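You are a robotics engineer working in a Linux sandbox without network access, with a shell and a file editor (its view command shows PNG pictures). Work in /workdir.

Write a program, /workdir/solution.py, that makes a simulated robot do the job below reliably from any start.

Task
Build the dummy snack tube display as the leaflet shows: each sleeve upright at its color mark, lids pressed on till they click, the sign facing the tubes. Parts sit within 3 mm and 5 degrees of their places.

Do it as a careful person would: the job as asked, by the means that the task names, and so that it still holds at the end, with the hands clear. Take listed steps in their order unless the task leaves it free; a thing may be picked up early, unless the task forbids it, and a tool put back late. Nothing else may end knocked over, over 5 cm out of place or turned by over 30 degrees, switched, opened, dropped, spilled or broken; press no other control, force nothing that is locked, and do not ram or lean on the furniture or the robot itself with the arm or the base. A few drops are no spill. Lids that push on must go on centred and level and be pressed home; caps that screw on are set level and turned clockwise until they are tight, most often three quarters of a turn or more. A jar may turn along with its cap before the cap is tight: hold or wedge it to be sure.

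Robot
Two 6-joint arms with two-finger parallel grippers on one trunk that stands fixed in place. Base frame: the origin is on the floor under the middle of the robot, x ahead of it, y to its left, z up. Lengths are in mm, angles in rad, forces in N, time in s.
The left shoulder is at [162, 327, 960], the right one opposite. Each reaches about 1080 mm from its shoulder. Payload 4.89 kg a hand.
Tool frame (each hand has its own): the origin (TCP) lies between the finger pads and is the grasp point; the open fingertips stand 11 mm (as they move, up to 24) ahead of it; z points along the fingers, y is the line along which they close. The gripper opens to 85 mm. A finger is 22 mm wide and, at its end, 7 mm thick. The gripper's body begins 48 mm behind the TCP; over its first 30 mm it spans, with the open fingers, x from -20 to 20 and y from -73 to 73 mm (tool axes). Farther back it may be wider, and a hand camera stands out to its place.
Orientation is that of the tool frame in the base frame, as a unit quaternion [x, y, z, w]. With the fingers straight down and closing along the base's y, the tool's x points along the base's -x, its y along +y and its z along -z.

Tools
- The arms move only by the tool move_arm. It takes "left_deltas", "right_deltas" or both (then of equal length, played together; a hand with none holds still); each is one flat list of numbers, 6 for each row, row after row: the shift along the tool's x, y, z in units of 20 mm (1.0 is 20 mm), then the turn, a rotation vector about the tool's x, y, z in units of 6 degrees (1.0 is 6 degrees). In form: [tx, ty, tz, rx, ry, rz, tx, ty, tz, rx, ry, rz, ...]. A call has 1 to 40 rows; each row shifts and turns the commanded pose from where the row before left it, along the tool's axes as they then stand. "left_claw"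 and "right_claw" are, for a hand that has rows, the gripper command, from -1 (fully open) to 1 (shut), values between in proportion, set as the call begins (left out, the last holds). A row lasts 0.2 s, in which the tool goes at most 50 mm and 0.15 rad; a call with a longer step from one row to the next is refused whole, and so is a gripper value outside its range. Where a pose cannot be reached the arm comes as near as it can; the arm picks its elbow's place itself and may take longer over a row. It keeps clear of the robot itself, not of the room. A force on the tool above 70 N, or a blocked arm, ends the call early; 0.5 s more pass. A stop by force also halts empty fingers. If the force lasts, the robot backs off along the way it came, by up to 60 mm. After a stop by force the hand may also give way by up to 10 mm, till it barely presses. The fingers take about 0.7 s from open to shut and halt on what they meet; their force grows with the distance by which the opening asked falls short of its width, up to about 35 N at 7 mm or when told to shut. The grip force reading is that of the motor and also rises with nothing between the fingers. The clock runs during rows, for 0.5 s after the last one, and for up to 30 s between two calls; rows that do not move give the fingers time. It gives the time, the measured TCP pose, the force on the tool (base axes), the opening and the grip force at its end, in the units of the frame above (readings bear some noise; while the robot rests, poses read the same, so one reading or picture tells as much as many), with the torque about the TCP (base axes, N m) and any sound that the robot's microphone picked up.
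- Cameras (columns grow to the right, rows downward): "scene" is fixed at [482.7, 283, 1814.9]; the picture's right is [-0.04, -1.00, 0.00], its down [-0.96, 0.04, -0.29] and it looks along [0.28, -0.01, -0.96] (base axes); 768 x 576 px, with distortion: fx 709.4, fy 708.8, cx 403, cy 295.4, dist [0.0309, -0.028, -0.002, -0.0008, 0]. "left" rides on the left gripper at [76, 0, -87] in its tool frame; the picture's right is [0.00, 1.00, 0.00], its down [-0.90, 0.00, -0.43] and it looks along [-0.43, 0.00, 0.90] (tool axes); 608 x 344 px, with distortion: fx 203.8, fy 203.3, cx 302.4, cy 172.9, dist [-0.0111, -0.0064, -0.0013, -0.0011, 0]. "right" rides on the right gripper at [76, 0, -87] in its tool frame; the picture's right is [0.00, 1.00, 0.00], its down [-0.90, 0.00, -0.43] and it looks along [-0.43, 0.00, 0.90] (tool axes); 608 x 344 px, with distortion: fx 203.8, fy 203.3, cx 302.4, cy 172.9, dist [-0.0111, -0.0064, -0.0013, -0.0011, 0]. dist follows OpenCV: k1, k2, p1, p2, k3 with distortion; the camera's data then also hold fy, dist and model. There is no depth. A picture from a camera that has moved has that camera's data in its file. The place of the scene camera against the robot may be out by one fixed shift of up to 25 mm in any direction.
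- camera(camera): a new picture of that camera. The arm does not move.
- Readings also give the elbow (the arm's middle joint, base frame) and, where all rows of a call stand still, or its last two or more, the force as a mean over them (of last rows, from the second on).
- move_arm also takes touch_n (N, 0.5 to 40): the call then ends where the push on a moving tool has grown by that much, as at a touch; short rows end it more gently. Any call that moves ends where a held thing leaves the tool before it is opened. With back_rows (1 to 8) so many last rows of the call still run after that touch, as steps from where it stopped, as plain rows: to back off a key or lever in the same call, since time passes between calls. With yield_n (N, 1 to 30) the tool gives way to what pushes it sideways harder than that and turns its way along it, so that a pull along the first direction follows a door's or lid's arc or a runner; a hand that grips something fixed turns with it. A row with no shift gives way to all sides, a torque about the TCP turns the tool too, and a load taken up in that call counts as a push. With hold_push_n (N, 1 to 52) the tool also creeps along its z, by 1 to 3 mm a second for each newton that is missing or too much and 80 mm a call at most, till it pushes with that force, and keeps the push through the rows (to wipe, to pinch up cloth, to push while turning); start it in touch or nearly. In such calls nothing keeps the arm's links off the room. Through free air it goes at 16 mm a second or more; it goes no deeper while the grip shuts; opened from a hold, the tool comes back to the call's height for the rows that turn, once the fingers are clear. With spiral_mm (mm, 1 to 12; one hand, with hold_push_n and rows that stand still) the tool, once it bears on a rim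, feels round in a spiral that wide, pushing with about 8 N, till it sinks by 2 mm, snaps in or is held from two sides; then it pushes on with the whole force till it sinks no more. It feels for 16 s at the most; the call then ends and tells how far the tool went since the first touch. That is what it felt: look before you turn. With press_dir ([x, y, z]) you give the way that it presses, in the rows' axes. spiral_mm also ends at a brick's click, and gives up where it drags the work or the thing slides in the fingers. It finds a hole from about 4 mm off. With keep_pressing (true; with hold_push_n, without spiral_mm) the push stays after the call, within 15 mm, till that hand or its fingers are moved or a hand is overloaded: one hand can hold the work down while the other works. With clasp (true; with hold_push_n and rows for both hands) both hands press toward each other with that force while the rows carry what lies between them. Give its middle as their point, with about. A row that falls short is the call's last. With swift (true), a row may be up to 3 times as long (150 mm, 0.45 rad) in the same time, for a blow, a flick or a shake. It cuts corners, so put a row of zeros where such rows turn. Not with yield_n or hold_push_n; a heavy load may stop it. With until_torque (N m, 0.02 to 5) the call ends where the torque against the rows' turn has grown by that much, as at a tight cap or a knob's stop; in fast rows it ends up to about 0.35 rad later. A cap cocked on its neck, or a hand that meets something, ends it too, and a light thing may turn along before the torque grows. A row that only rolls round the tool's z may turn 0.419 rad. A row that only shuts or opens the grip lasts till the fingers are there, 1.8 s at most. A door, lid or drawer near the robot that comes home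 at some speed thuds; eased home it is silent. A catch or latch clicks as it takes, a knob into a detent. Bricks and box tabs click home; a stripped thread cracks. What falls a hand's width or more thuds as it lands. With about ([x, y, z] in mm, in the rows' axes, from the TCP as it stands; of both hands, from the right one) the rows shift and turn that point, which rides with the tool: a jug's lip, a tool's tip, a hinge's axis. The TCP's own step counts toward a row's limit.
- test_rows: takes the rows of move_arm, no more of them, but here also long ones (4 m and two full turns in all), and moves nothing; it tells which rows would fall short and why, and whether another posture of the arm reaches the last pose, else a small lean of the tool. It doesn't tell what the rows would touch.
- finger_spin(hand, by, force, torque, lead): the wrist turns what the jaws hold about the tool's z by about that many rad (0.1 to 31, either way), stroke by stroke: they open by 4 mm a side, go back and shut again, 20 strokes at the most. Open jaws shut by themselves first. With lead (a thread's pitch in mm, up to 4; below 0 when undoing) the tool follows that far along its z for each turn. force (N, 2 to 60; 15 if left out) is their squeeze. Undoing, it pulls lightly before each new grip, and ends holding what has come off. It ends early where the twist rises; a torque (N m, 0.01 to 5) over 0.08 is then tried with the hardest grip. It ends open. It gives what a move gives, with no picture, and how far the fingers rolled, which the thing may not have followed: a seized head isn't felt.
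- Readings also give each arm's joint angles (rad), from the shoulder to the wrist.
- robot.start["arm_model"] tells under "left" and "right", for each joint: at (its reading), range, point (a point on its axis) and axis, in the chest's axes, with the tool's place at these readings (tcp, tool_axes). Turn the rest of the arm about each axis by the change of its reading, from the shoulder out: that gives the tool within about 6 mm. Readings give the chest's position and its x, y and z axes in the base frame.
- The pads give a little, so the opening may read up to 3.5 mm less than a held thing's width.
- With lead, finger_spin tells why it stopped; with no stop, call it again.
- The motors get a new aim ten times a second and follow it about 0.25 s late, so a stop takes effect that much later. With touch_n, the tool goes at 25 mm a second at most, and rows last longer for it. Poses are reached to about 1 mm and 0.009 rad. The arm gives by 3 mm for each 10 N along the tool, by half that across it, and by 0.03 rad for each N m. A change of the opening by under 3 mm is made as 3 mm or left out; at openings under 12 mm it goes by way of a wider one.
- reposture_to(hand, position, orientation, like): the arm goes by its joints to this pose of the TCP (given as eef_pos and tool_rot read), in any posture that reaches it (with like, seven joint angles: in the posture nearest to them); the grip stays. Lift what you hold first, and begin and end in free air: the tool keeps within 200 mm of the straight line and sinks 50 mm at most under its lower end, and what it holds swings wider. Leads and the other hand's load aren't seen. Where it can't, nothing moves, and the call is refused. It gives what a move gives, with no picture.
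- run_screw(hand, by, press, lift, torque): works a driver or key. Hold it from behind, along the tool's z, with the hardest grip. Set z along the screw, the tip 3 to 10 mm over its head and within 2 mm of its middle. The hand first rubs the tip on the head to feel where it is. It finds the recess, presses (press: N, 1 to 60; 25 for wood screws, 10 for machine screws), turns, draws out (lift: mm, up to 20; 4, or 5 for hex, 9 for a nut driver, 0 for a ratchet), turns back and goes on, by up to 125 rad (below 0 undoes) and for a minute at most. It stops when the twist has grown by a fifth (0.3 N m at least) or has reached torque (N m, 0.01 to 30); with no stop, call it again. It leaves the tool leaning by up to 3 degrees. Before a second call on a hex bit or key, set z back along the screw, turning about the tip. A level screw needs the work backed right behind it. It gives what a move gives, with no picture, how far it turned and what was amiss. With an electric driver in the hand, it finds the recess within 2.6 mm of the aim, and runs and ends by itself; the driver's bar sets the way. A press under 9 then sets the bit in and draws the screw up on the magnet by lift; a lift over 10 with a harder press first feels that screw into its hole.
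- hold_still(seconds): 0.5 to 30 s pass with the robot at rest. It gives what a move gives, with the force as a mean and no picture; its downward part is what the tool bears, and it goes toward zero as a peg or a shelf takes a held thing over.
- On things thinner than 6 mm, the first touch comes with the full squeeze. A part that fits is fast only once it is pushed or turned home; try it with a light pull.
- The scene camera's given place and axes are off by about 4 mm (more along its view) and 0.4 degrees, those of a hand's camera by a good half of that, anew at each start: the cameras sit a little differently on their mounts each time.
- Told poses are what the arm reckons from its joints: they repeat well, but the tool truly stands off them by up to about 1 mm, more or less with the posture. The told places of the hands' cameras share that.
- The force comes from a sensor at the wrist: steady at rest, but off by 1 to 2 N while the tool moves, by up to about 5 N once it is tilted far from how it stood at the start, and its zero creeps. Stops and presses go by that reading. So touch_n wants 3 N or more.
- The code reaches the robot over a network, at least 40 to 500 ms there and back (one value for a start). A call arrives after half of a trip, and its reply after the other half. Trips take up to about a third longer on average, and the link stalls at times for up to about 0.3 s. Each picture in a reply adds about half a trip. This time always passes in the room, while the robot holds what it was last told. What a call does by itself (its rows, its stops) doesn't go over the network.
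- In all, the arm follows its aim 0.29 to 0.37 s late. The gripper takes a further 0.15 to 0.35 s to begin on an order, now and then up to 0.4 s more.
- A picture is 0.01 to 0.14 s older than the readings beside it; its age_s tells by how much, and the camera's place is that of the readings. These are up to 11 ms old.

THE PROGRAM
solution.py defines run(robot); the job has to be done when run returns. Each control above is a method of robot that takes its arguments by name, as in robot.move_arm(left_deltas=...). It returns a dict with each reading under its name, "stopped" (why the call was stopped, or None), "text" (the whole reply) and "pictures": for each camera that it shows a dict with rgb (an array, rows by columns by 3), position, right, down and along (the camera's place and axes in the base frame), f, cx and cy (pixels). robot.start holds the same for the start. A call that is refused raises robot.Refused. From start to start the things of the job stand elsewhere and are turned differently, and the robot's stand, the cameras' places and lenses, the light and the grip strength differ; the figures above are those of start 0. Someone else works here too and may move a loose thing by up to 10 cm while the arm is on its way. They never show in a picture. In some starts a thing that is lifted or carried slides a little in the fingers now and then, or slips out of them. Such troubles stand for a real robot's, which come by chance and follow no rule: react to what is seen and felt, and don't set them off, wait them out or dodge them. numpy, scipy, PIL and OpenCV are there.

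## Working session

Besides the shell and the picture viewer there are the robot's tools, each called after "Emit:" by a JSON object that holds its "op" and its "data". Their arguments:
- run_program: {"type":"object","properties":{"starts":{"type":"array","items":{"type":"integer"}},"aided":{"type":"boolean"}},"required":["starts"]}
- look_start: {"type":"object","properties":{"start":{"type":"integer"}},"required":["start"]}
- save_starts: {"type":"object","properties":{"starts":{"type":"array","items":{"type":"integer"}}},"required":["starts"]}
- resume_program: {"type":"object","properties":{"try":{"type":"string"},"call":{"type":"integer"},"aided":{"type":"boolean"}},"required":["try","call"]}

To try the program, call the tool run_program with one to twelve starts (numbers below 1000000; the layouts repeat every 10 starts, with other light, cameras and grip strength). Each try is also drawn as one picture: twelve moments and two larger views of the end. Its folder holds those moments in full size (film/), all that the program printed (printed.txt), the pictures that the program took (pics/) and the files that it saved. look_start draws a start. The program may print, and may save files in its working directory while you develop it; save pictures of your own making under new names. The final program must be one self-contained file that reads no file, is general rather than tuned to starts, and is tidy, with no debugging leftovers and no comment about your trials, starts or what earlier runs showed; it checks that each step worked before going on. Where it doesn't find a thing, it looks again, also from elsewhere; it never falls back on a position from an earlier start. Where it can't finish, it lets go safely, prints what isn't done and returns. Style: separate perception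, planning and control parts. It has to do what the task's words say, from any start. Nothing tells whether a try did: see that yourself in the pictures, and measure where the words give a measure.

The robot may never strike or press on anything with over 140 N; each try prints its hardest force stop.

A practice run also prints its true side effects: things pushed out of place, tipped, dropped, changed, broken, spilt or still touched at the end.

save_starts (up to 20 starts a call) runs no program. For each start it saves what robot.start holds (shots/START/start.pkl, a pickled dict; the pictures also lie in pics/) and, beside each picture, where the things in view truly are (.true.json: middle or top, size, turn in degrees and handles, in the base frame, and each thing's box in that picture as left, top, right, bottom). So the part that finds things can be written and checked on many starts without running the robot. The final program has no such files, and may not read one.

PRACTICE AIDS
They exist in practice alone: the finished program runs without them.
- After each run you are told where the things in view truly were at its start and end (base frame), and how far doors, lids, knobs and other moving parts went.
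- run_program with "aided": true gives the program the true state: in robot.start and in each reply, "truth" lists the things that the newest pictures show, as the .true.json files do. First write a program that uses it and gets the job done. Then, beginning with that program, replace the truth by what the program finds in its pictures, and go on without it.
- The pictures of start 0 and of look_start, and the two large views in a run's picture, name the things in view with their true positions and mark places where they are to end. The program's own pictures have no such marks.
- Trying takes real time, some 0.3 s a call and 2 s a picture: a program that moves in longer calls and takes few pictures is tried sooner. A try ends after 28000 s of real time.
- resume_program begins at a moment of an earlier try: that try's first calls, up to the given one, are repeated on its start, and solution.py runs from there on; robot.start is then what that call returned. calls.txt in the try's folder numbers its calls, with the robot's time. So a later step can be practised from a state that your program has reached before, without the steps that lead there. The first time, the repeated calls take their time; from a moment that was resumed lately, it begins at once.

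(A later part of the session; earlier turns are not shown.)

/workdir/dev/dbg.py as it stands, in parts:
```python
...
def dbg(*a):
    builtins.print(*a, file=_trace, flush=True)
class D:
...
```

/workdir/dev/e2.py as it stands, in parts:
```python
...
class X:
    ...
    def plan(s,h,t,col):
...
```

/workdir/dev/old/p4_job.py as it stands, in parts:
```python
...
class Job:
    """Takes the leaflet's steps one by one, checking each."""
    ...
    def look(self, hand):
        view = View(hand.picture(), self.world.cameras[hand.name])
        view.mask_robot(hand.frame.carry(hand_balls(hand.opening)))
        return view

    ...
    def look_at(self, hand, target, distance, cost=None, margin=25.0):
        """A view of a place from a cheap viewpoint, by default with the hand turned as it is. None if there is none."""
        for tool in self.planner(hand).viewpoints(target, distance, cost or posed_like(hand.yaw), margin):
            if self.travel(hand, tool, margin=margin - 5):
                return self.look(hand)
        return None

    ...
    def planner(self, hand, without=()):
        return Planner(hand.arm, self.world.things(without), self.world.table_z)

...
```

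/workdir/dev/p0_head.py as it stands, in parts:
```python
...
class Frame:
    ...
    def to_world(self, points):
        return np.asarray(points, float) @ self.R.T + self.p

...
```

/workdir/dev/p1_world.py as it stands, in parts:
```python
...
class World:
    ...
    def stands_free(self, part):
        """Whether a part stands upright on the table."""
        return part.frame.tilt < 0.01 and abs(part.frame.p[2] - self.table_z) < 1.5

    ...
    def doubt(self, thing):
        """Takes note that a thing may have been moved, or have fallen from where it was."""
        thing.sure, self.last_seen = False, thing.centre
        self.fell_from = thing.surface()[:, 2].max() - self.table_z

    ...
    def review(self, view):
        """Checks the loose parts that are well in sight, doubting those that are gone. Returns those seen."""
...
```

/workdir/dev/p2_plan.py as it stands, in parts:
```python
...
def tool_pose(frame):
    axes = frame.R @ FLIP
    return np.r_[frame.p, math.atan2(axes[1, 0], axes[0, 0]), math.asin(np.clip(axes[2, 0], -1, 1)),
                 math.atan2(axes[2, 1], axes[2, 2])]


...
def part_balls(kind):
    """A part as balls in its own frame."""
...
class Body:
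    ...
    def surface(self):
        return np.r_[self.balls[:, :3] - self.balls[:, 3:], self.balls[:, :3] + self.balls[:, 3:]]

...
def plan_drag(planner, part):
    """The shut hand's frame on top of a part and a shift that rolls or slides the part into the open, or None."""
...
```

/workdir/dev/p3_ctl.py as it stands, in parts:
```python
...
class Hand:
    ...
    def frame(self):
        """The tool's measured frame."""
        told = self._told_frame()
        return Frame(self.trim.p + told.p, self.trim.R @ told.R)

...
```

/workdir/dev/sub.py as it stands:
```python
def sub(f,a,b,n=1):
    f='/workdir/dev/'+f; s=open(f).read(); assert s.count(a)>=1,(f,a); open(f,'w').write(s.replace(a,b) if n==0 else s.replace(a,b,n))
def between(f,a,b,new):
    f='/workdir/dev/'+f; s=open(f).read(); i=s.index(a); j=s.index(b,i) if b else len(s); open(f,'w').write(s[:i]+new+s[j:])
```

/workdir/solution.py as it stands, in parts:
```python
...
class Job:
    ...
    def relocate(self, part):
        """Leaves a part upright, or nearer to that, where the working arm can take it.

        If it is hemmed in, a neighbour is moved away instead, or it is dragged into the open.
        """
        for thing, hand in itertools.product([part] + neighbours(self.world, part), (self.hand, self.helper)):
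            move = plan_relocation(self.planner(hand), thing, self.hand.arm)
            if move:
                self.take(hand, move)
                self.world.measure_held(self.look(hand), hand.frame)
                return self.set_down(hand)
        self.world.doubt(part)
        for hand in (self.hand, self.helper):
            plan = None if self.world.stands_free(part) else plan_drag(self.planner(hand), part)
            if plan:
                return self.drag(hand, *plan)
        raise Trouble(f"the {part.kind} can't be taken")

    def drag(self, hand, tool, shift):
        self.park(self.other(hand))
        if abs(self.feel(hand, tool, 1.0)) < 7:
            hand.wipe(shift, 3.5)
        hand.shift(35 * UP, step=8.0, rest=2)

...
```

```bash
cd /workdir/dev; sed -n 361,700p p2_plan.py
```

```text
    """How one hand takes a thing, and the tool's frame once the thing is over its goal."""
    thing: Thing
    grasp: Grasp
    opening: float
    hover: Frame
    cost: float

    @property
    def pick(self):
        return self.thing.frame @ self.grasp.frame


def backed(tool, distance):
    return tool.shifted(-distance * tool.R[:, 2])


def look_pose(world, pick):
    """Back from a grasp, and up, until the fingers are over all loose parts."""
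    height = world.table_z + world.headroom() + 24
    pose = backed(pick, np.clip((height - pick.p[2]) / max(-pick.R[2, 2], 0.1), 55.0, 170.0))
    return pose.shifted(max(height - pose.p[2], 0) * UP)


def lift_pose(arm, pick, height):
    """Straight up from a grasp, or back along the fingers where the arm doesn't reach that."""
    above = pick.shifted(height * UP)
    return above if arm.solve(above.p[None], above.R[None])[0][0] > 2 else backed(pick, height / max(-pick.R[2, 2], 0.3))


def clear_height(world, thing):
    """How far a thing has to go up to be free of what it stands on, in or around."""
    under = [other for other in itertools.chain(*world.stacks) if np.linalg.norm((other.centre - thing.centre)[:2]) < 25]
    if thing.kind == "sign":
        under = [other for other in (world.rest, world.stand) if other and other.distance(thing.frame.p) < 10]
    return max([LIFT] + [other.surface()[:, 2].max() - thing.surface()[:, 2].min() + 9 for other in under])


def carrying_way(planner, thing, grasp, start, goal, margin=11.0):
    balls = np.vstack([hand_balls(grasp.width), grasp.frame.inverse().carry(part_balls(thing.kind))])
    return planner.way(start, goal, balls, margin, 16.0, keep_low=True)


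def first_with_way(planner, moves):
    """The cheapest of the moves whose thing can be carried."""
    for move in sorted(moves, key=lambda move: move.cost)[:8]:
        lift = lift_pose(planner.arm, move.pick, clear_height(planner.world, move.thing))
        if carrying_way(planner, move.thing, move.grasp, lift, move.hover, 14.0):
            return move
    return None


def round_grasp(shape, degrees, cost, end=ORIGIN):
    """A grip across a round part, closing along its y and leaning against its axis."""
    lean = math.radians(degrees)
    axes, tip = tool_frame(np.zeros(3), 0.0, lean).R, fingertip_reach(shape.grip_width)
    if shape.height > 40:
        pad, height = np.array([0, 0, tip - 15.0]), shape.tip_height + 15.0
    else:
        pad = np.array([np.clip(13.0 * lean, -9.5, 9.5), 0, tip])
        height = shape.tip_height + (11 - abs(pad[0])) * abs(math.sin(lean))
    return Grasp(end @ Frame(height * UP - axes @ pad, axes), shape.grip_width, shape.squeeze, cost)


def seating_grasps(kind):
    return [round_grasp(SHAPES[kind], *pair) for pair in LEAN_COSTS.items()]


def all_grasps(kind):
    """Also steep ones, and those from the foot's side."""
    foot = DISC if kind == "weight" else SHAPES[kind]
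    return [round_grasp(shape, degrees, cost, end) for degrees, cost in {**LEAN_COSTS, **STEEP_LEAN_COSTS}.items()
            for shape, end in ((SHAPES[kind], ORIGIN), (foot, upside_down(foot.height)))]


def giving_costs(planner, grasp, goals, drop):
    """The tool's frames over some goals of a part, and what it costs to let go of the part at each."""
    tools = [goal @ grasp.frame for goal in goals]
    choices = [[tool, tool.shifted((drop + HOVER) * UP), backed(tool, 25), backed(tool, 60)] for tool in tools]
    return [choice[1] for choice in choices], planner.costs(choices, hand_balls(grasp.width + 12), 2.0)


def turning_costs(arm, starts, ends):
    yaws = [np.array([arm.to_polar(tool_pose(tool))[3] for tool in tools]) for tools in (starts, ends)]
    return 3.0 * np.abs(yaws[0][:, None] - yaws[1])


def ways_to_take(planner, part, grasps):
    """For each grasp that can be had: it, its frames all round the part's axis, and the opening and cost for each."""
    arm, world, planner = planner.arm, planner.world, planner.without(part)
    rise = clear_height(world, part)
    for grasp in grasps:
        spun = [standing(0, 0, 0, yaw) @ grasp.frame for yaw in YAWS]
        picks = [part.frame @ frame for frame in spun]
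        choices = [[pick, backed(pick, 20), backed(pick, 45), look_pose(world, pick), lift_pose(arm, pick, rise)]
                   for pick in picks]
        openings = np.array([min(grasp.width + 24, 85), grasp.width + 10])
        costs = np.array([planner.costs(choices, hand_balls(opening), 3.0) for opening in openings]) + [[0], [12]]
        if np.isfinite(costs).any():
            costs += [20.0 * (not planner.sees(pick.to_world(HAND_CAMERA.p), part.centre)) + 60 * abs(pick.R[2, 1])
                      for pick in picks]
            yield grasp, spun, openings[costs.argmin(0)], grasp.cost + costs.min(0)


def plan_move(planner, part, takings, goals, drop=0.0, beneath=()):
    """A move that brings a round part to one of some frames, which it meets the drop's height before it is there."""
    planner, at_goal, moves = planner.without(part), planner.without(part, *beneath), []
    for grasp, spun, openings, taking in takings:
        hovers, giving = giving_costs(at_goal, grasp, goals, drop)
        if np.isinf(giving).all():
            continue
        costs = taking[:, None] + giving + turning_costs(planner.arm, [part.frame @ frame for frame in spun], hovers)
        for _ in range(2):
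            i, j = np.unravel_index(costs.argmin(), costs.shape)
            if np.isfinite(costs[i, j]):
                moves.append(Move(part, replace(grasp, frame=spun[i]), openings[i], hovers[j], costs[i, j]))
                costs[np.abs(wrap(YAWS - YAWS[i])) < 0.6] = np.inf
        if moves and min(move.cost for move in moves) < grasp.cost + 25:
            move = first_with_way(planner, moves)
            if move:
                return move
            moves = []
    return first_with_way(planner, moves)


def pairings(world, kind):
    """The (part, pocket)s that may come next, those with short ways first."""
    pairs = [(part, index) for part in world.loose for index in world.open_pockets(kind)
             if part.kind == kind and (kind != "sleeve" or part.color == world.marks[index])]
    along = world.stand.frame.R[:, 0]
    return sorted(pairs, key=lambda pair: world.stand.distance(pair[0].centre) + 40 * (pair[1] != 1)
                  + 0.3 * abs((pair[0].centre - world.pocket(pair[1])) @ along))


def plan_seating(planner, kind):
    """The pocket that gets a part of this kind next and the move that brings it there, or None."""
    world, shape = planner.world, SHAPES[kind]
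    for part, index in pairings(world, kind):
        goals = [standing(*world.seat(index, kind), yaw) for yaw in YAWS]
        takings = ways_to_take(planner, part, seating_grasps(kind))
        move = plan_move(planner, part, takings, goals, shape.entry - shape.seat, world.stacks[index])
        if move:
            return index, move
    return None


def free_places(world, thing, arms, least_room=56.0):
    """Places on the table with room for a thing, well within some arms' reach, the nearest first."""
    hull = cv2.convexHull(np.array(world.trodden)[:, :2].astype(np.float32))
    places = np.array([p for p in world.ground(25.0) if cv2.pointPolygonTest(hull, (p[0], p[1]), False) >= 0])
    places[:, 2] = world.table_z
    room = np.min([other.distance(places + z * UP) for other in world.things([thing]) for z in (8, 80)], axis=0)
    far = np.max([np.linalg.norm((places - arm.mount)[:, :2], axis=1) for arm in arms], axis=0)
    costs = np.linalg.norm(places - thing.centre, axis=1) + 5 * np.maximum(120 - room, 0) + 3 * np.maximum(far - 760, 0)
    costs[(room < least_room) | (far > 920)] = np.inf
    chosen = []
    while len(chosen) < 5 and np.isfinite(costs.min()):
        chosen.append(places[costs.argmin()])
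        costs[np.linalg.norm(places - chosen[-1], axis=1) < 80] = np.inf
    return chosen


def table_goals(world, part, arms):
    """Lists of frames in which to leave a part on the table for the first of the arms, the best first.

    Where a flat part can't be set upright, it is left tilted so that it falls upright, if need be from just
    over the table. Failing that, a part is laid down elsewhere, a tall one with its top toward the arm.
    """
    places = free_places(world, part, arms)
    for (degrees, height), place in itertools.product(WAYS_TO_LEAVE[part.kind], places):
        if degrees >= 90 and math.dist(place[:2], part.centre[:2]) < 70:
            continue
        toward = arms[0].bearing(place) + np.pi / 2
        yaws = toward + (np.linspace(-0.6, 0.6, 5) if degrees == 90 else YAWS[::2] if degrees else YAWS)
        yield [resting(part.kind, place + height * UP, yaw, math.radians(degrees)) @ standing(0, 0, 0, spin)
               for yaw in yaws for spin in ((np.pi / 2, -np.pi / 2) if degrees else (0.0,))]


def plan_relocation(planner, part, main_arm):
    """A move that leaves a part where the main arm has it easier, or None."""
    takings = list(ways_to_take(planner, part, all_grasps(part.kind)))
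    moves = (plan_move(planner, part, takings, goals) for goals in table_goals(planner.world, part, (main_arm, planner.arm)))
    return next(filter(None, moves), None)


def neighbours(world, part):
    """The loose parts that may hem a part in, the nearest first."""
    gaps = {other: other.distance(part.surface()).min() for other in world.loose if other is not part}
    return sorted((other for other in gaps if gaps[other] < 35), key=gaps.get)


def plan_setting_down(planner, part, grasp, start):
    """The tool's frame over a free place for the part that it holds, or None."""
    closing = grasp.frame.R[:, 1]
    square = replace(grasp, frame=standing(0, 0, 0, math.atan2(closing[0], closing[1])) @ grasp.frame)
    for goals in table_goals(planner.world, part, (planner.arm,)):
        hovers, costs = giving_costs(planner, square, goals, 0.0)
        costs += 5 * turning_costs(planner.arm, [start], hovers)[0]
        if np.isfinite(costs.min()) and carrying_way(planner, part, grasp, start, hovers[costs.argmin()]):
            return hovers[costs.argmin()]
    return None


def plan_press(planner, top, drag=np.zeros(3)):
    """The frame of the shut hand whose fingertips touch a point from above, and may drag it along; or None."""
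    best = (np.inf, None)
    for degrees in (0, -10, 10, -20, 20, -30, 30, -45, 45):
        lean = math.radians(degrees)
        tip = np.array([11.0 * np.sign(lean), 0.0, fingertip_reach(0.0)])
        tools = [tool_frame(np.zeros(3), yaw, lean) for yaw in YAWS]
        tools = [tool.shifted(top - tool.R @ tip) for tool in tools]
        costs = planner.costs([[tool.shifted(height * UP + share * drag) for height in (10, 40) for share in (0, 1)]
                               for tool in tools], hand_balls(0.0), 4.0)
        rolls = planner.arm.solve(np.array([tool.p for tool in tools]), np.array([tool.R for tool in tools]))[1]
        costs += abs(degrees) + np.abs(rolls) + 0.3 * np.abs([tool.R[:, 1] @ drag for tool in tools])
        if costs.min() < best[0]:
            best = (costs.min(), tools[costs.argmin()])
    return best[1]


def plan_drag(planner, part):
    """The shut hand's frame on top of a part and a shift that rolls or slides the part into the open, or None."""
    points = part.frame.to_world(part_balls(part.kind)[:, :3])

    def crowding(shift):
        gaps = [thing.distance(points + share * shift) for thing in planner.world.things([part]) for share in (0.5, 1)]
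        far = math.dist((part.centre + shift)[:2], planner.arm.mount[:2])
        return np.exp(-np.maximum(gaps, -5) / 12).sum() + 0.1 * max(far - 800, 0)

    for shift in sorted((DRAG * heading(yaw) for yaw in YAWS[::2]), key=crowding)[:5]:
        plumb = part.centre - shift / 5 + np.outer(np.arange(50), UP)
        tool = plan_press(planner, plumb[part.distance(plumb) < 1].max(0), shift)
        if tool:
            return tool, shift
    return None


# ---- moving the sign

SIGN_TILT = math.radians(5)     # within its plane, so that one corner finds the slot first
SIGN_INSET = 6.0                # of that corner from its place along the slot
SIGN_OPENING = 40.0
STEADYING_OPENING = 24.0
STEADYING_WIDTH = 62.0          # the opening that would take the same room as the strokes do


def sign_grasps():
    """Grips of the top edge near one of its ends."""
    grasps, sign, balls = [], Thing("sign", ORIGIN), hand_balls(3.0)
    for end, offset, facing, degrees in itertools.product((-1, 1), (70, 86, 50, 25), (1, -1), range(-60, 61, 10)):
        tool = tool_frame(np.zeros(3), 0.0 if end * facing > 0 else np.pi, math.radians(degrees))
        tool = tool.shifted(np.array([end * offset, 0, SIGN_HEIGHT - 17]) - tool.R @ PAD)
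        body = tool.carry(balls[balls[:, 2] < -55])
        if (sign.distance(body[:, :3]) - body[:, 3]).min() > 8:
            cost = 0.4 * abs(degrees) + 0.3 * abs(offset - 70) + 8 * (facing < 0)
            grasps.append(Grasp(tool, BOXES["sign"][1], BOXES["sign"][1], cost))
    return grasps


def near_corner(grasp_frame):
    """The sign's lower corner at the end at which it is gripped, in its own frame."""
    return np.array([math.copysign(SIGN_HALF, grasp_frame.to_world(PAD)[0]), 0.0, 0.0])


def sign_entry(slot, corner, height):
    """The sign's frame, tilted, with a corner over the slot at a height above the stand."""
    end = np.sign(corner[0])
    return slot.turned(end * SIGN_TILT * slot.R[:, 1], slot.to_world(corner)).shifted(
        (SLOT_DEPTH + height) * UP - end * SIGN_INSET * slot.R[:, 0])


def sign_taking_costs(planner, frame, grasps, rise):
    picks = [frame @ grasp.frame for grasp in grasps]
    choices = [[pick, backed(pick, 50), lift_pose(planner.arm, pick, rise)] for pick in picks]
    return planner.costs(choices, hand_balls(SIGN_OPENING), 6.0) + [grasp.cost for grasp in grasps]


def slotting_costs(planner, grasps):
    """The tool's frames over the slot, and what it costs to put the sign into it, for each grasp."""
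    slot = planner.world.slot()
    choices = [[slot @ grasp.frame, backed(slot @ grasp.frame, 50), slot.shifted(12 * UP) @ grasp.frame,
                sign_entry(slot, near_corner(grasp.frame), HOVER) @ grasp.frame] for grasp in grasps]
    return [choice[-1] for choice in choices], planner.costs(choices, hand_balls(STEADYING_WIDTH), 5.0)


def plan_sign(planner):
    """A move that takes the upright sign from where it is to over the slot, or None."""
    sign, grasps = planner.world.sign, sign_grasps()
    planner = planner.without(sign)
    alone = planner.without(*(body for body in planner.obstacles if isinstance(body, Body)))
    hovers, costs = slotting_costs(alone, grasps)
    costs += sign_taking_costs(planner, sign.frame, grasps, clear_height(planner.world, sign))
    return first_with_way(alone, [Move(sign, grasp, SIGN_OPENING, hover, cost)
                                  for grasp, hover, cost in zip(grasps, hovers, costs) if np.isfinite(cost)])


def plan_handover(giver, taker):
    """The giver's move that brings the sign to where the taker can grip its other end, or None."""
    world, grasps = giver.world, np.array([grasp for grasp in sign_grasps() if abs(grasp.frame.to_world(PAD)[0]) > 60])
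    sign, giver, taker = world.sign, giver.without(world.sign), taker.without(world.sign)
    first_costs = sign_taking_costs(giver, sign.frame, grasps, clear_height(world, sign))
    last_costs = slotting_costs(taker, grasps)[1]
    firsts, lasts = grasps[np.isfinite(first_costs)], grasps[np.isfinite(last_costs)]
    same_end = np.outer(*([near_corner(grasp.frame)[0] for grasp in some] for some in (firsts, lasts))) > 0
    moves = []
    for place, yaw in itertools.product(free_places(world, sign, (giver.arm, taker.arm), 30.0), YAWS[::2]):
        meeting = standing(*place + 25 * UP, yaw)
        room = min(thing.distance(meeting.carry(part_balls("sign"))[:, :3]).min() for thing in world.things([sign]))
        if room < 25 or same_end.all():
            continue
        giving = sign_taking_costs(giver, meeting, firsts, 0.0) + first_costs[np.isfinite(first_costs)]
        taking = sign_taking_costs(taker, meeting, lasts, LIFT) + last_costs[np.isfinite(last_costs)]
        costs = np.where(same_end, np.inf, giving[:, None] + taking) + max(70 - room, 0)
        for i, j in zip(*np.unravel_index(np.argsort(costs, None)[:min(np.isfinite(costs).sum(), 30)], costs.shape)):
            hover, other = meeting @ firsts[i].frame, taker.arm.body(meeting @ lasts[j].frame, SIGN_OPENING)
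            if (Body(giver.arm.body(hover, SIGN_OPENING)).distance(other[:, :3]) - 1.4 * other[:, 3]).min() > 25:
                moves.append(Move(sign, firsts[i], SIGN_OPENING, hover, costs[i, j]))
                break
    return first_with_way(giver, moves)


def steadying_strokes(slot, tool, opening):
    """For open fingers astride the sign in its slot: where to go across the slot, and how far a row.

    The slot has play, in which the sign may lean either way. One finger tips it back as far as it
    goes, which brings its foot to the front wall; the other then slowly raises it to that wall.
    """
    gap = (opening - BOXES["sign"][1]) / 2
    tips = slot.to_local(tool.to_world(grid((-11, 11), [0], [fingertip_reach(opening)])))
    back, front = gap + 0.45 + (tips[:, 2].min() - SLOT_DEPTH) * math.radians(3.3), -gap - 1.5
    return [(back - 3, 1.5), (back, 1.0), (back - 3, 1.0), (front + 13, 3.0), (front + 7, 1.0), (front, 0.5),
            (front + 2, 0.5), (0.0, 3.0)]
```

```bash
cd /workdir/dev; cat t_synth.py; cat t_syn1.py
```

```text
"""python3 t_synth.py A B : runs the real Job with ideal kinematics + stub perception on synthetic layouts"""
import os; os.environ['OMP_NUM_THREADS']='1'; os.environ['OPENBLAS_NUM_THREADS']='1'
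from lib import *
import time,types,builtins,traceback
for _f in ('p3_ctl','p4_job'): exec(compile(open(f'/workdir/dev/{_f}.py').read(),_f,'exec'),globals())
def _base(n):
    for k in range(1,6):
        w=step_state(f'041_start6{n}',k)['world']
        if w.is_complete(): break
    assert w.is_complete() and not any(w.stacks),n
    return w
BASE=[_base(n) for n in range(10)]
def layout(seed):
    r=np.random.default_rng(seed); b=BASE[seed%10]; z=740.
    hull=cv2.convexHull(np.array([t.frame.p[:2] for t in b.loose+[b.sign,b.stand]],np.float32))
    mounts=np.array([a.mount[:2] for a in ARMS.values()])
    leaf=b.leaflet
    while True:
        stand=Thing('stand',standing(*(b.stand.frame.p[:2]+r.uniform(-45,45,2)),z,r.uniform(-np.pi,np.pi)))
        rest=Thing('rest',standing(*(b.rest.frame.p[:2]+r.uniform(-55,55,2)),z,b.sign.frame.yaw+r.uniform(-.6,.6)))
        sign=Thing('sign',rest.frame.shifted(5*UP))
        if leaf is None or min(leaf.distance(t.surface()).min() for t in (stand,sign))>40: break
    fixed=[t for t in (stand,rest,sign,leaf) if t]; parts=[]; cols=list(r.permutation(3))
    for p0 in b.loose:
        for k in range(3000):
            p=p0.frame.p[:2]+r.normal(0,70+k/10,2)
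            if cv2.pointPolygonTest(hull,(float(p[0]),float(p[1])),True)<-25 or np.linalg.norm(mounts-p,axis=1).min()>1045: continue
            c=np.r_[p,z+10]
            if min(t.distance(c) for t in fixed)<68 or any(np.linalg.norm(q.frame.p[:2]-p)<88 for q in parts): continue
            break
        else: return layout(seed+1000000 if seed>=1000 else seed+500)
        v=np.zeros(3)
        if p0.kind=='sleeve': v[cols.pop()]=100
        parts.append(Thing(p0.kind,standing(*p,z),1.0,True,v))
    if seed>=1000:
        every=fixed+parts; P=np.array([t.frame.p for t in [stand,sign]+parts]); y0=leaf.frame.yaw if leaf else -np.pi/2
        for k in range(100000):
            G=standing(r.uniform(450,950),r.uniform(-650,650),z,r.uniform(-1,1)+(-np.pi/2-y0))@Frame(-stand.frame.p)
            Q=G.to_world(P)[:,:2]; d=np.linalg.norm(Q[:,None]-mounts,axis=-1)
            front=(G.R@heading(y0+np.pi/2))[:2]
            if d.max(0).min()<1050 and d.min()>430 and (Q@front).min()>450 and (mounts@front).max()<(Q@front).min()-200: break
        for t in every: t.frame=G@t.frame
    return dict(stand=stand,rest=rest,sign=sign,leaflet=leaf,loose=parts,marks=[COLORS[i] for i in r.permutation(3)])
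class Fake:
    class Refused(Exception): pass
    def __init__(s,seed):
        st=pickle.load(open(f'/workdir/shots/{seed%10}/start.pkl','rb')); s.start=st; s.short=0; s.rows=0
        s.pose={n:tcp(st,n) for n in ARMS}; s.w={n:85. for n in ARMS}
    def read(s):
        r=dict(stopped=None,text='')
        for n in ARMS: r.update({n+'_eef_pos':s.pose[n].p,n+'_tool_rot':Rotation.from_matrix(s.pose[n].R).as_quat(),n+'_width':s.w[n],n+'_gripper_force':5.})
        return r
    def move_arm(s,**o):
        for n in ARMS:
            if n+'_claw' in o: s.w[n]=(1-o[n+'_claw'])*42.5
            for row in np.reshape(o.get(n+'_deltas',[]),(-1,6)):
                if np.linalg.norm(row[:3])*20>50 or np.linalg.norm(row[3:])*math.radians(6)>0.15: raise s.Refused('long row')
                s.pose[n]=s.pose[n]@Frame(row[:3]*20,turn(row[3:]*math.radians(6))); s.rows+=1
                sp=ARMS[n].solve(s.pose[n].p[None],s.pose[n].R[None])[0][0]
                if sp<s.short: s.short=sp; s.where=[f.name for f in traceback.extract_stack() if hasattr(Job,f.name)][-2:]
        return s.read()
    def camera(s,camera):
        f=s.pose[camera]@HAND_CAMERA if camera!='scene' else ORIGIN
        return dict(pictures={camera:dict(position=f.p,right=f.R[:,0],down=f.R[:,1],along=f.R[:,2])})
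S=types.SimpleNamespace()
def dummy(frame=None): return types.SimpleNamespace(calibration=Calibration(1.),frame=frame)
Job.look=lambda j,h:dummy(camera_frame(h.picture()))
def _above(j): S.notes.append('sceneview') if j.world.held else 0; return dummy()
Job.look_from_above=_above
def _survey(w,v,least=0):
    if w.stand is None:
        L=S.L; w.stand,w.rest,w.sign,w.leaflet,w.loose=L['stand'],L['rest'],L['sign'],L['leaflet'],list(L['loose'])
World.survey=_survey
World.measure_stand=World.measure=World.measure_placed=World.register=lambda *a,**k:True
def _cal(w,n,v): S.notes.append(f'{n[0]}{len(v)}'); return True
World.calibrate_hand=_cal
def _al(w,*a): w.trodden=[t.frame.p for t in w.things()]
World.align_scene=_al
def _marks(w,v): w.marks=S.L['marks']; return True
World.read_marks=_marks
World.review=lambda w,v:list(w.loose)
def _mh(w,v,tool): w.held.frame=tool@w.grip; return True
World.measure_held=World.measure_held_sign=_mh
def _ms(w,v):
    if w.sign_is_in_slot() and w.held is None: w.sign.frame=w.slot(); S.lastviews=v
    w.sign.sure=True; return True
World.measure_sign=_ms
World.sign_is_gone=lambda *a:False
def _loc(w,p,v): p.sure=True; p.frame=resting(p.kind,np.r_[p.centre[:2],740.],p.frame.yaw,0 if p.frame.tilt<1.1 else np.pi/2); return True
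World.locate=_loc
World.check_ends=lambda *a:True
Hand.holds=lambda *a:True
def _feel(j,h,tool,step=3.): j.go(h,tool.shifted(30*UP),0.); h.line(tool); return 0.
Job.feel=_feel
def _pd(h,f): h.rig.snaps+=1
Hand.press_down=_pd
_take0=Job.take
def _take(j,h,m):
    if h is j.helper or j.step.startswith('setting'): S.notes.append(f'reloc-{m.thing.kind}-{h.name[0]}')
    return _take0(j,h,m)
Job.take=_take
_gs=Job.grip_sign
def _grip(j,h,m,v):
    if h is j.helper: S.notes.append('handover')
    return _gs(j,h,m,v)
Job.grip_sign=_grip
_ts=Job.try_step
def _try(j,n,a): j.step=n; return _ts(j,n,a)
Job.try_step=_try
def print(*a): S.out.append(' '.join(map(str,a)))
def one(seed):
    t=time.time(); S.L=layout(seed); S.notes=[]; S.out=[]; R=Fake(seed); st=S.L['stand'].frame; sg=S.L['sign'].frame
    S.job=Job(R)
    try: S.job.run()
    except Exception: S.out.append(traceback.format_exc()[-600:])
    c=collections.Counter(S.out); ok=S.out[-1]=='The display is built.'
    return f"{seed} {'ok' if ok else 'FAIL'} st{st.p[0]:.0f},{st.p[1]:.0f}@{np.degrees(st.yaw):.0f} sg{sg.p[0]:.0f},{sg.p[1]:.0f}@{np.degrees(sg.yaw):.0f} {' '.join(dict.fromkeys(S.notes))} {'short%.0f%s'%(R.short,R.where) if R.short<-3 else ''} {time.time()-t:.0f}s "+'; '.join(f'{k[:70]} x{n}' for k,n in c.items() if k!='The display is built.')
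if __name__=='__main__':
    from multiprocessing import Pool
    seeds=range(int(sys.argv[1]),int(sys.argv[2])) if len(sys.argv)==3 else map(int,sys.argv[2:])
    with Pool(2) as p:
        for r in p.imap_unordered(one,seeds): builtins.print(r,flush=True)
import t_synth as T, sys, builtins
from t_synth import *
def plot(w,path,extra=()):
    im=np.full((700,1300,3),40,np.uint8); c=w.stand.frame.p
    def px(P): P=np.atleast_2d(P); return np.c_[650-(P[:,1]-c[1])*1.1,400-(P[:,0]-c[0])*1.1].astype(np.int32)
    col=dict(weight=(200,200,200),core=(90,160,220),sleeve=(200,80,200),lid=(0,230,230),stand=(255,255,255),sign=(60,60,220),rest=(60,120,180),leaflet=(150,150,150))
    for t in w.things(): cv2.polylines(im,[cv2.convexHull(px(t.surface()))],True,col[t.kind],1)
    for a in ARMS.values():
        for R in (925,1045): cv2.circle(im,tuple(px(a.mount)[0].tolist()),int(R*1.1),(0,110,0) if a.name=='left' else (110,60,0),1)
    for p in extra: cv2.circle(im,tuple(px(p)[0].tolist()),4,(0,0,255),-1)
    cv2.polylines(im,[cv2.convexHull(px(np.array(w.trodden)))],True,(80,80,80),1)
    return im
if __name__=='__main__':
    ims=[]
    for seed in map(int,sys.argv[1:]):
        builtins.print(one(seed)[:200]); w=S.job.world
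        for p in w.loose: builtins.print('  ',p.kind,p.frame.p[:2].round(),[int(np.linalg.norm((a.mount-p.frame.p)[:2])) for a in ARMS.values()],'leaf',int(w.leaflet.distance(p.centre)))
        ims.append(cv2.resize(plot(w,0),None,fx=.6,fy=.6,interpolation=cv2.INTER_AREA))
    ims+=[ims[0]*0]*(len(ims)%2)
    cv2.imwrite('/workdir/tmp/m.png',np.vstack([np.hstack(ims[i:i+2]) for i in range(0,len(ims),2)]))
```

```bash
cd /workdir/dev; pkill -f t_synth.py; cat dbg.py; cat build.sh; cat x_signonly.py; cat x_fault.py; cat sumry.sh show.sh
```

```text
# ---------------------------------------------------------------- dev only
import pickle, time, builtins, sys, traceback
np.set_printoptions(precision=1, suppress=True, linewidth=220)
_trace = open('trace.txt', 'w')
def print(*a, **k):
    builtins.print('!!', *a, file=_trace, flush=True); builtins.print(*a)
def dbg(*a):
    builtins.print(*a, file=_trace, flush=True)
class D:
    log = []; job = None; truth = []; t0 = time.process_time()
def _caller():
    names = [f.name for f in traceback.extract_stack()[:-2] if hasattr(Job, f.name) and f.name not in ('run', 'look', 'look_from_above', 'go', 'travel')]
    return '/'.join(names[-2:])
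_call0 = Hand._call
def _call(h, rows, **options):
    out = _call0(h, rows, **options); r = h.rig.readings
    o = ' '.join(f"{k.split('_')[0] if 'claw' not in k else 'open'}={round((1 - v) * 42.5) if 'claw' in k else v}" for k, v in options.items() if k != 'press_dir')
    extra = [l for l in r['text'].split('\n') if not l.startswith(('left_', 'right_', 'chest', 'time_s', 'left joints', 'right joints', 'stopped'))]
    e = Rotation.from_matrix(h.frame.R @ h.aim.R.T).as_rotvec() * 1000
    dbg(f" . {r['time_s']} {_caller()} {h.name[0]} n{len(rows)} {o} p{h.frame.p} e{h.frame.p - h.aim.p} r{e.round(0).astype(int)} F{np.array(h._reading('contact_force'))} {('T%s' % (np.array(h._reading('torque'))*100).astype(int)) if 'sign' in _caller() else ''} w{h.opening}/{h.grip_force}", 'TOUCH' if 'as much as' in (out or '') else (out or '')[:150], extra or '')
    return out
Hand._call = _call
def _picture(rig, camera):
    reply = rig.robot.camera(camera=camera); p = dict(reply['pictures'][camera]); D.truth = reply.get('truth') or []
    p['rgb'] = cv2.imencode('.jpg' if D.jpg else '.png', np.asarray(p['rgb']), [cv2.IMWRITE_JPEG_QUALITY, 97] if D.jpg else [cv2.IMWRITE_PNG_COMPRESSION, 1])[1]
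    D.log.append(dict(tag=_caller(), cam=camera, pic=p, truth=D.truth, world=pickle.dumps(_plain(D.job.world)), readings={k: v for k, v in rig.readings.items() if k not in ('pictures', 'text', 'truth', 'arm_model')}))
    dbg(f" # {len(D.log) - 1} {camera} {_caller()} cpu {time.process_time() - D.t0:.0f}")
    for t in D.truth:
        key = t['name']; c = np.array(t['centre'], float)
        if key == 'display sign' and 'sign' in _caller() and (st := [s for s in D.truth if s['name'] == 'display stand']):
            q = standing(*st[0]['centre'], np.radians(st[0]['yaw'])).to_local(c) - [0, SLOT_Y, 85]
            if np.abs(q).max() < 50: dbg('   true sign in slot', q, 'tilt', t['tilt'])
        if t.get('tilt', 0) > 8 and key != 'leaflet': dbg('   TILTED', key, c, t['tilt'])
    return reply['pictures'][camera]
D.jpg = False
Rig.picture = _picture
def _plain(o):
    if isinstance(o, (list, tuple)): return [_plain(v) for v in o]
    if isinstance(o, dict): return {k: _plain(v) for k, v in o.items()}
    if isinstance(o, (World, Thing, Frame, Calibration, Arm, Grasp)): return dict({k: _plain(v) for k, v in vars(o).items()}, _type=type(o).__name__, _id=id(o))
    return o
NAMES = {'weight': 'weight', 'core': 'core', 'sleeve': 'sleeve', 'lid': 'lid', 'sign': 'display sign', 'stand': 'stand', 'rest': 'rest'}
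def terr(kind, centre):
    c = [t for t in D.truth if t['name'].endswith(NAMES.get(kind, '?'))]
    if not c: return ''
    t = min(c, key=lambda t: np.linalg.norm(np.array(t['centre']) - centre))
    return f"err{centre - np.array(t['centre'])} tilt {t.get('tilt')}"
def _wrap(cls, name, show):
    f = getattr(cls, name)
    def g(*a, **k):
        t = time.process_time(); out = f(*a, **k); s = show(out, *a, **k)
        if s: dbg(f"   {name} {s}" + (f" ({time.process_time() - t:.0f}s)" if time.process_time() - t > 2 else ''))
        return out
    setattr(cls, name, g)
def _things(w): return ' '.join(f"{t.kind[:2]}{(t.color or '')[:1]}({t.centre[0]:.0f},{t.centre[1]:.0f}{'' if t.upright else ',t%.0f' % np.degrees(t.frame.tilt)})" for t in w.things())
_wrap(World, 'survey', lambda o, w, *a, **k: ('' if w.is_complete() else 'LACKING ') + (_things(w) if D.__dict__.get('last') != (n := len(w.things())) else '') + (setattr(D, 'last', len(w.things())) or ''))
_wrap(World, 'measure', lambda o, w, v, p, **k: (f"{p.kind} {p.centre} {o} e{p.error:.1f} {terr(p.kind, p.centre)}" if o is False or sys._getframe(2).f_code.co_name == 'take' else ''))
_wrap(World, 'measure_stand', lambda o, w, *a: f"{o} {w.stand.frame.p} {np.degrees(w.stand.frame.yaw):.2f} {terr('stand', w.stand.centre)}")
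_wrap(World, 'calibrate_hand', lambda o, w, n, v: f"{o} n{len(v)} z{w.table_z:.1f} {w.cameras[n].correction.p}")
_wrap(World, 'read_marks', lambda o, *a: str(o))
def _mk_held(name):
    f = getattr(World, name)
    def _held(w, v, tool):
        g = w.grip; o = f(w, v, tool)
        dbg(f"   measure_held {o} " + ('same' if w.grip is g else f"SLID {w.grip.p - g.p} {np.degrees(angle_between(w.grip, g)):.1f}") + ' ' + terr(w.held.kind, w.held.centre))
        return o
    setattr(World, name, _held)
_mk_held('measure_held'); _mk_held('measure_held_sign')
_wrap(World, 'measure_placed', lambda o, w, v, p, i: f"{o} {w.stand.frame.to_local(p.frame.p)} {terr(p.kind, p.centre)}")
_wrap(World, 'locate', lambda o, w, p, v: f"{o} n{len(v)} {p.kind} {p.color or ''} {p.centre} tilt {np.degrees(p.frame.tilt):.0f} {terr(p.kind, p.centre)}")
_wrap(World, 'register', lambda o, w, v, s: f"{o} {v.frame.p - v.told.p}")
_wrap(World, 'sign_lean', lambda o, w: f"{o:.1f} foot {w.slot().to_local(w.sign.frame.p)}")
_wrap(World, 'measure_sign', lambda o, w, v: f"{o} {w.sign.centre} yaw {np.degrees(w.sign.frame.yaw):.1f} tilt {np.degrees(w.sign.frame.tilt):.1f} {terr('sign', w.sign.centre)}")
_take0 = Job.take
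def _take(job, hand, move):
    dbg(f"== {hand.name} {move.thing.kind} {move.thing.color or ''} {move.thing.centre} yaw/lean {np.degrees(tool_pose(move.pick)[3:5])} to {move.hover.p} {np.degrees(tool_pose(move.hover)[3:5])} cost {move.cost:.0f}")
    return _take0(job, hand, move)
Job.take = _take
def _restore(o, memo):
    if isinstance(o, list): return [_restore(v, memo) for v in o]
    if isinstance(o, dict) and '_type' in o:
        if o['_id'] in memo: return memo[o['_id']]
        x = memo[o['_id']] = object.__new__(globals()[o['_type']])
        for k, v in o.items():
            if k[0] != '_': object.__setattr__(x, k, _restore(v, memo))
        return x
    if isinstance(o, dict): return {k: _restore(v, memo) for k, v in o.items()}
    return o
D.calls = 0; D.steps = []
class Counting:
    def __init__(s, robot): s._r = robot; s.start = robot.start; s.Refused = robot.Refused
    def __getattr__(s, n):
        f = getattr(s._r, n)
        def g(**k):
            D.calls += 1
            return f(**k)
        return g
_next0 = Job.next_step
def _next(job):
    out = _next0(job)
    state = dict(world=job.world, job={k: v for k, v in vars(job).items() if k not in ('rig', 'world', 'hand', 'helper')}, main=job.hand.name, snaps=job.rig.snaps,
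                 hands=[{k: v for k, v in vars(h).items() if k != 'rig'} for h in job.rig.hands], readings={k: v for k, v in job.rig.readings.items() if k not in ('pictures', 'truth')})
    D.steps.append((D.calls, out and out[0], pickle.dumps(_plain(state)))); dbg(f"--- step {len(D.steps) - 1} call {D.calls}: {out and out[0]}")
    return out
Job.next_step = _next
RESUME = None
def _job(robot):
    if not RESUME: return Job(robot)
    D.calls = RESUME[0]; s = _restore(pickle.loads(RESUME[2]), {})
    job, rig = object.__new__(Job), object.__new__(Rig); rig.robot, rig.readings, rig.hands, rig.snaps = robot, s['readings'], [], s.get('snaps', s['job']['snaps_before'])
    for v in s['hands']:
        h = object.__new__(Hand); vars(h).update(v, rig=rig); rig.hands.append(h)
    _R = Rig; globals()['Rig'] = lambda r: rig; Job.__init__(job, robot); globals()['Rig'] = _R
    for k, v in vars(World()).items(): vars(s['world']).setdefault(k, v)
    vars(job).update(s['job'], world=s['world']); job.hand, job.helper = sorted(rig.hands, key=lambda h: h.name != s['main'])
    return job
def run(robot):
    D.job = _job(Counting(robot))
    try:
        D.job.run()
    except Exception:
        print(traceback.format_exc())
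    finally:
        pickle.dump(D.log, open('log.pkl', 'wb')); pickle.dump(D.steps, open('steps.pkl', 'wb'))
        builtins.print(f"t={D.job.rig.readings['time_s']:.0f} cpu={time.process_time() - D.t0:.0f} pics={len(D.log)}")
cd /workdir/dev
cat p0_head.py p1_see.py p1_world.py p2_plan.py p3_ctl.py p4_job.py > ../solution.py
for f in "$@"; do cat $f >> ../solution.py; done
python3 -c "import ast;ast.parse(open('/workdir/solution.py').read())" && (python3 -m pyflakes ../solution.py 2>/dev/null | head)

SLIDE = 5.0
_ns = Job.next_step
def _only(job):
    out = _ns(job)
    if out and out[0].startswith('adding'):
        return None if job.sign_home else ("setting up the sign", job.add_sign)
    return out
Job.next_step = _only
_gs = Job.grip_sign
def _grip(job, hand, move, views):
    _gs(job, hand, move, views)
    if hand is job.hand:
        w = job.world; s = hand.frame @ w.grip; end = np.sign(near_corner(w.grip.inverse())[0])
        w.grip = hand.frame.inverse() @ s.turned(end * math.radians(SLIDE) * s.R[:, 1], hand.frame.to_world(PAD))
Job.grip_sign = _grip
_ms = Job.measure_sign_in_hand
def _meas(job):
    pass
    _ms(job)
Job.measure_sign_in_hand = _meas

FAULT = dict(weight=0.25, core=0.35, sleeve=0.35, lid=0.3, sign=0.0); FSEED = 1
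_carry0 = Job.carry
def _carry(job, hand, hover):
    if not hasattr(D, 'rng'):
        D.rng = np.random.default_rng(FSEED + int(job.rig.robot.start['pictures']['scene']['f'] * 1000)); D.faults = 0
    kind = job.world.held.kind
    if D.rng.random() > FAULT[kind] * (1 if job.attempt == 0 else 0.3) or D.faults >= 5:
        return _carry0(job, hand, hover)
    D.faults += 1
    world, planner, (lift, grasp) = job.world, job.planner(hand), job.lift(hand)
    way = carrying_way(planner, world.held, grasp, lift, hover)
    if way is None: raise Trouble("there is no way")
    hand.line(lift, step=7.0)
    frames = planner.frames_along(way, 22.0); k = int(D.rng.random() * len(frames))
    if k: hand.follow(frames[:k])
    hand.follow(frames[k:k + 3], opening=grasp.width + 5)
    hand.grip(grasp.width - grasp.squeeze)
    raise Lost(f"FAULT {kind} at {k}/{len(frames)} z {(hand.frame @ world.grip).p[2] - 740:.0f}")
Job.carry = _carry
cd /workdir/runs; for d in $1_*; do echo "== $d $(tail -1 $d/printed.txt)"; grep -E "^!!" $d/trace.txt | grep -v "display is built" | cut -c4-150 | uniq -c | head -${2:-12}; grep -E "true sign in slot" $d/trace.txt | tail -1;  grep sign_lean $d/trace.txt | tail -1; done
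sed -e 's/  */ /g' -e 's/\[ /[/g' -e 's/[a-z_]*\/\([a-z_]*\)/\1/' -e 's/ cpu [0-9]*//' $(ls -d /workdir/runs/$1* | head -1)/trace.txt | cut -c1-${2:-170}
```

```bash
cd /workdir/dev; (nohup python3 t_synth.py 1000 1080 > /workdir/tmp/synth2.txt 2>&1 &)
```

```text
(no output)
```

```bash
cd /workdir/dev; python3 - <<'E'
from sub import *
sub('p4_job.py','''            plan = None if self.world.stands_free(part) else plan_drag(self.planner(hand), part)
''','''            plan = plan_drag(self.planner(hand), part)
''')
sub('p2_plan.py','''    points = part.frame.to_world(part_balls(part.kind)[:, :3])

    def crowding''','''    points = part.frame.to_world(part_balls(part.kind)[:, :3])
    if np.ptp(part.surface()[:, 2]) > 70:       # it would topple
        return None

    def crowding''')
E
cat > x_drag.py <<'E'

_ns = Job.next_step
D.drags = ['lid', 'weight', 'lid']
def _dr(job, kind):
    w = job.world
    parts = sorted((p for p in w.loose if p.kind == kind), key=lambda p: -np.linalg.norm(p.centre - job.hand.arm.mount))
    part = parts[0]; job.look_at(job.hand, part.centre, 260) and w.review(job.look(job.hand))
    w.doubt(part); plan = plan_drag(job.planner(job.hand), part)
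    dbg('DRAG', kind, part.centre, plan and (np.degrees(tool_pose(plan[0])[3:5]), plan[1]))
    if plan: job.drag(job.hand, *plan)
def _only(job):
    out = _ns(job)
    if out and out[0].startswith('adding'):
        return (f"drag{len(D.drags)}", partial(_dr, job, D.drags.pop())) if D.drags else None
    return out
Job.next_step = _only
E
sh build.sh dbg.py x_drag.py
```

```text
(no output)
```

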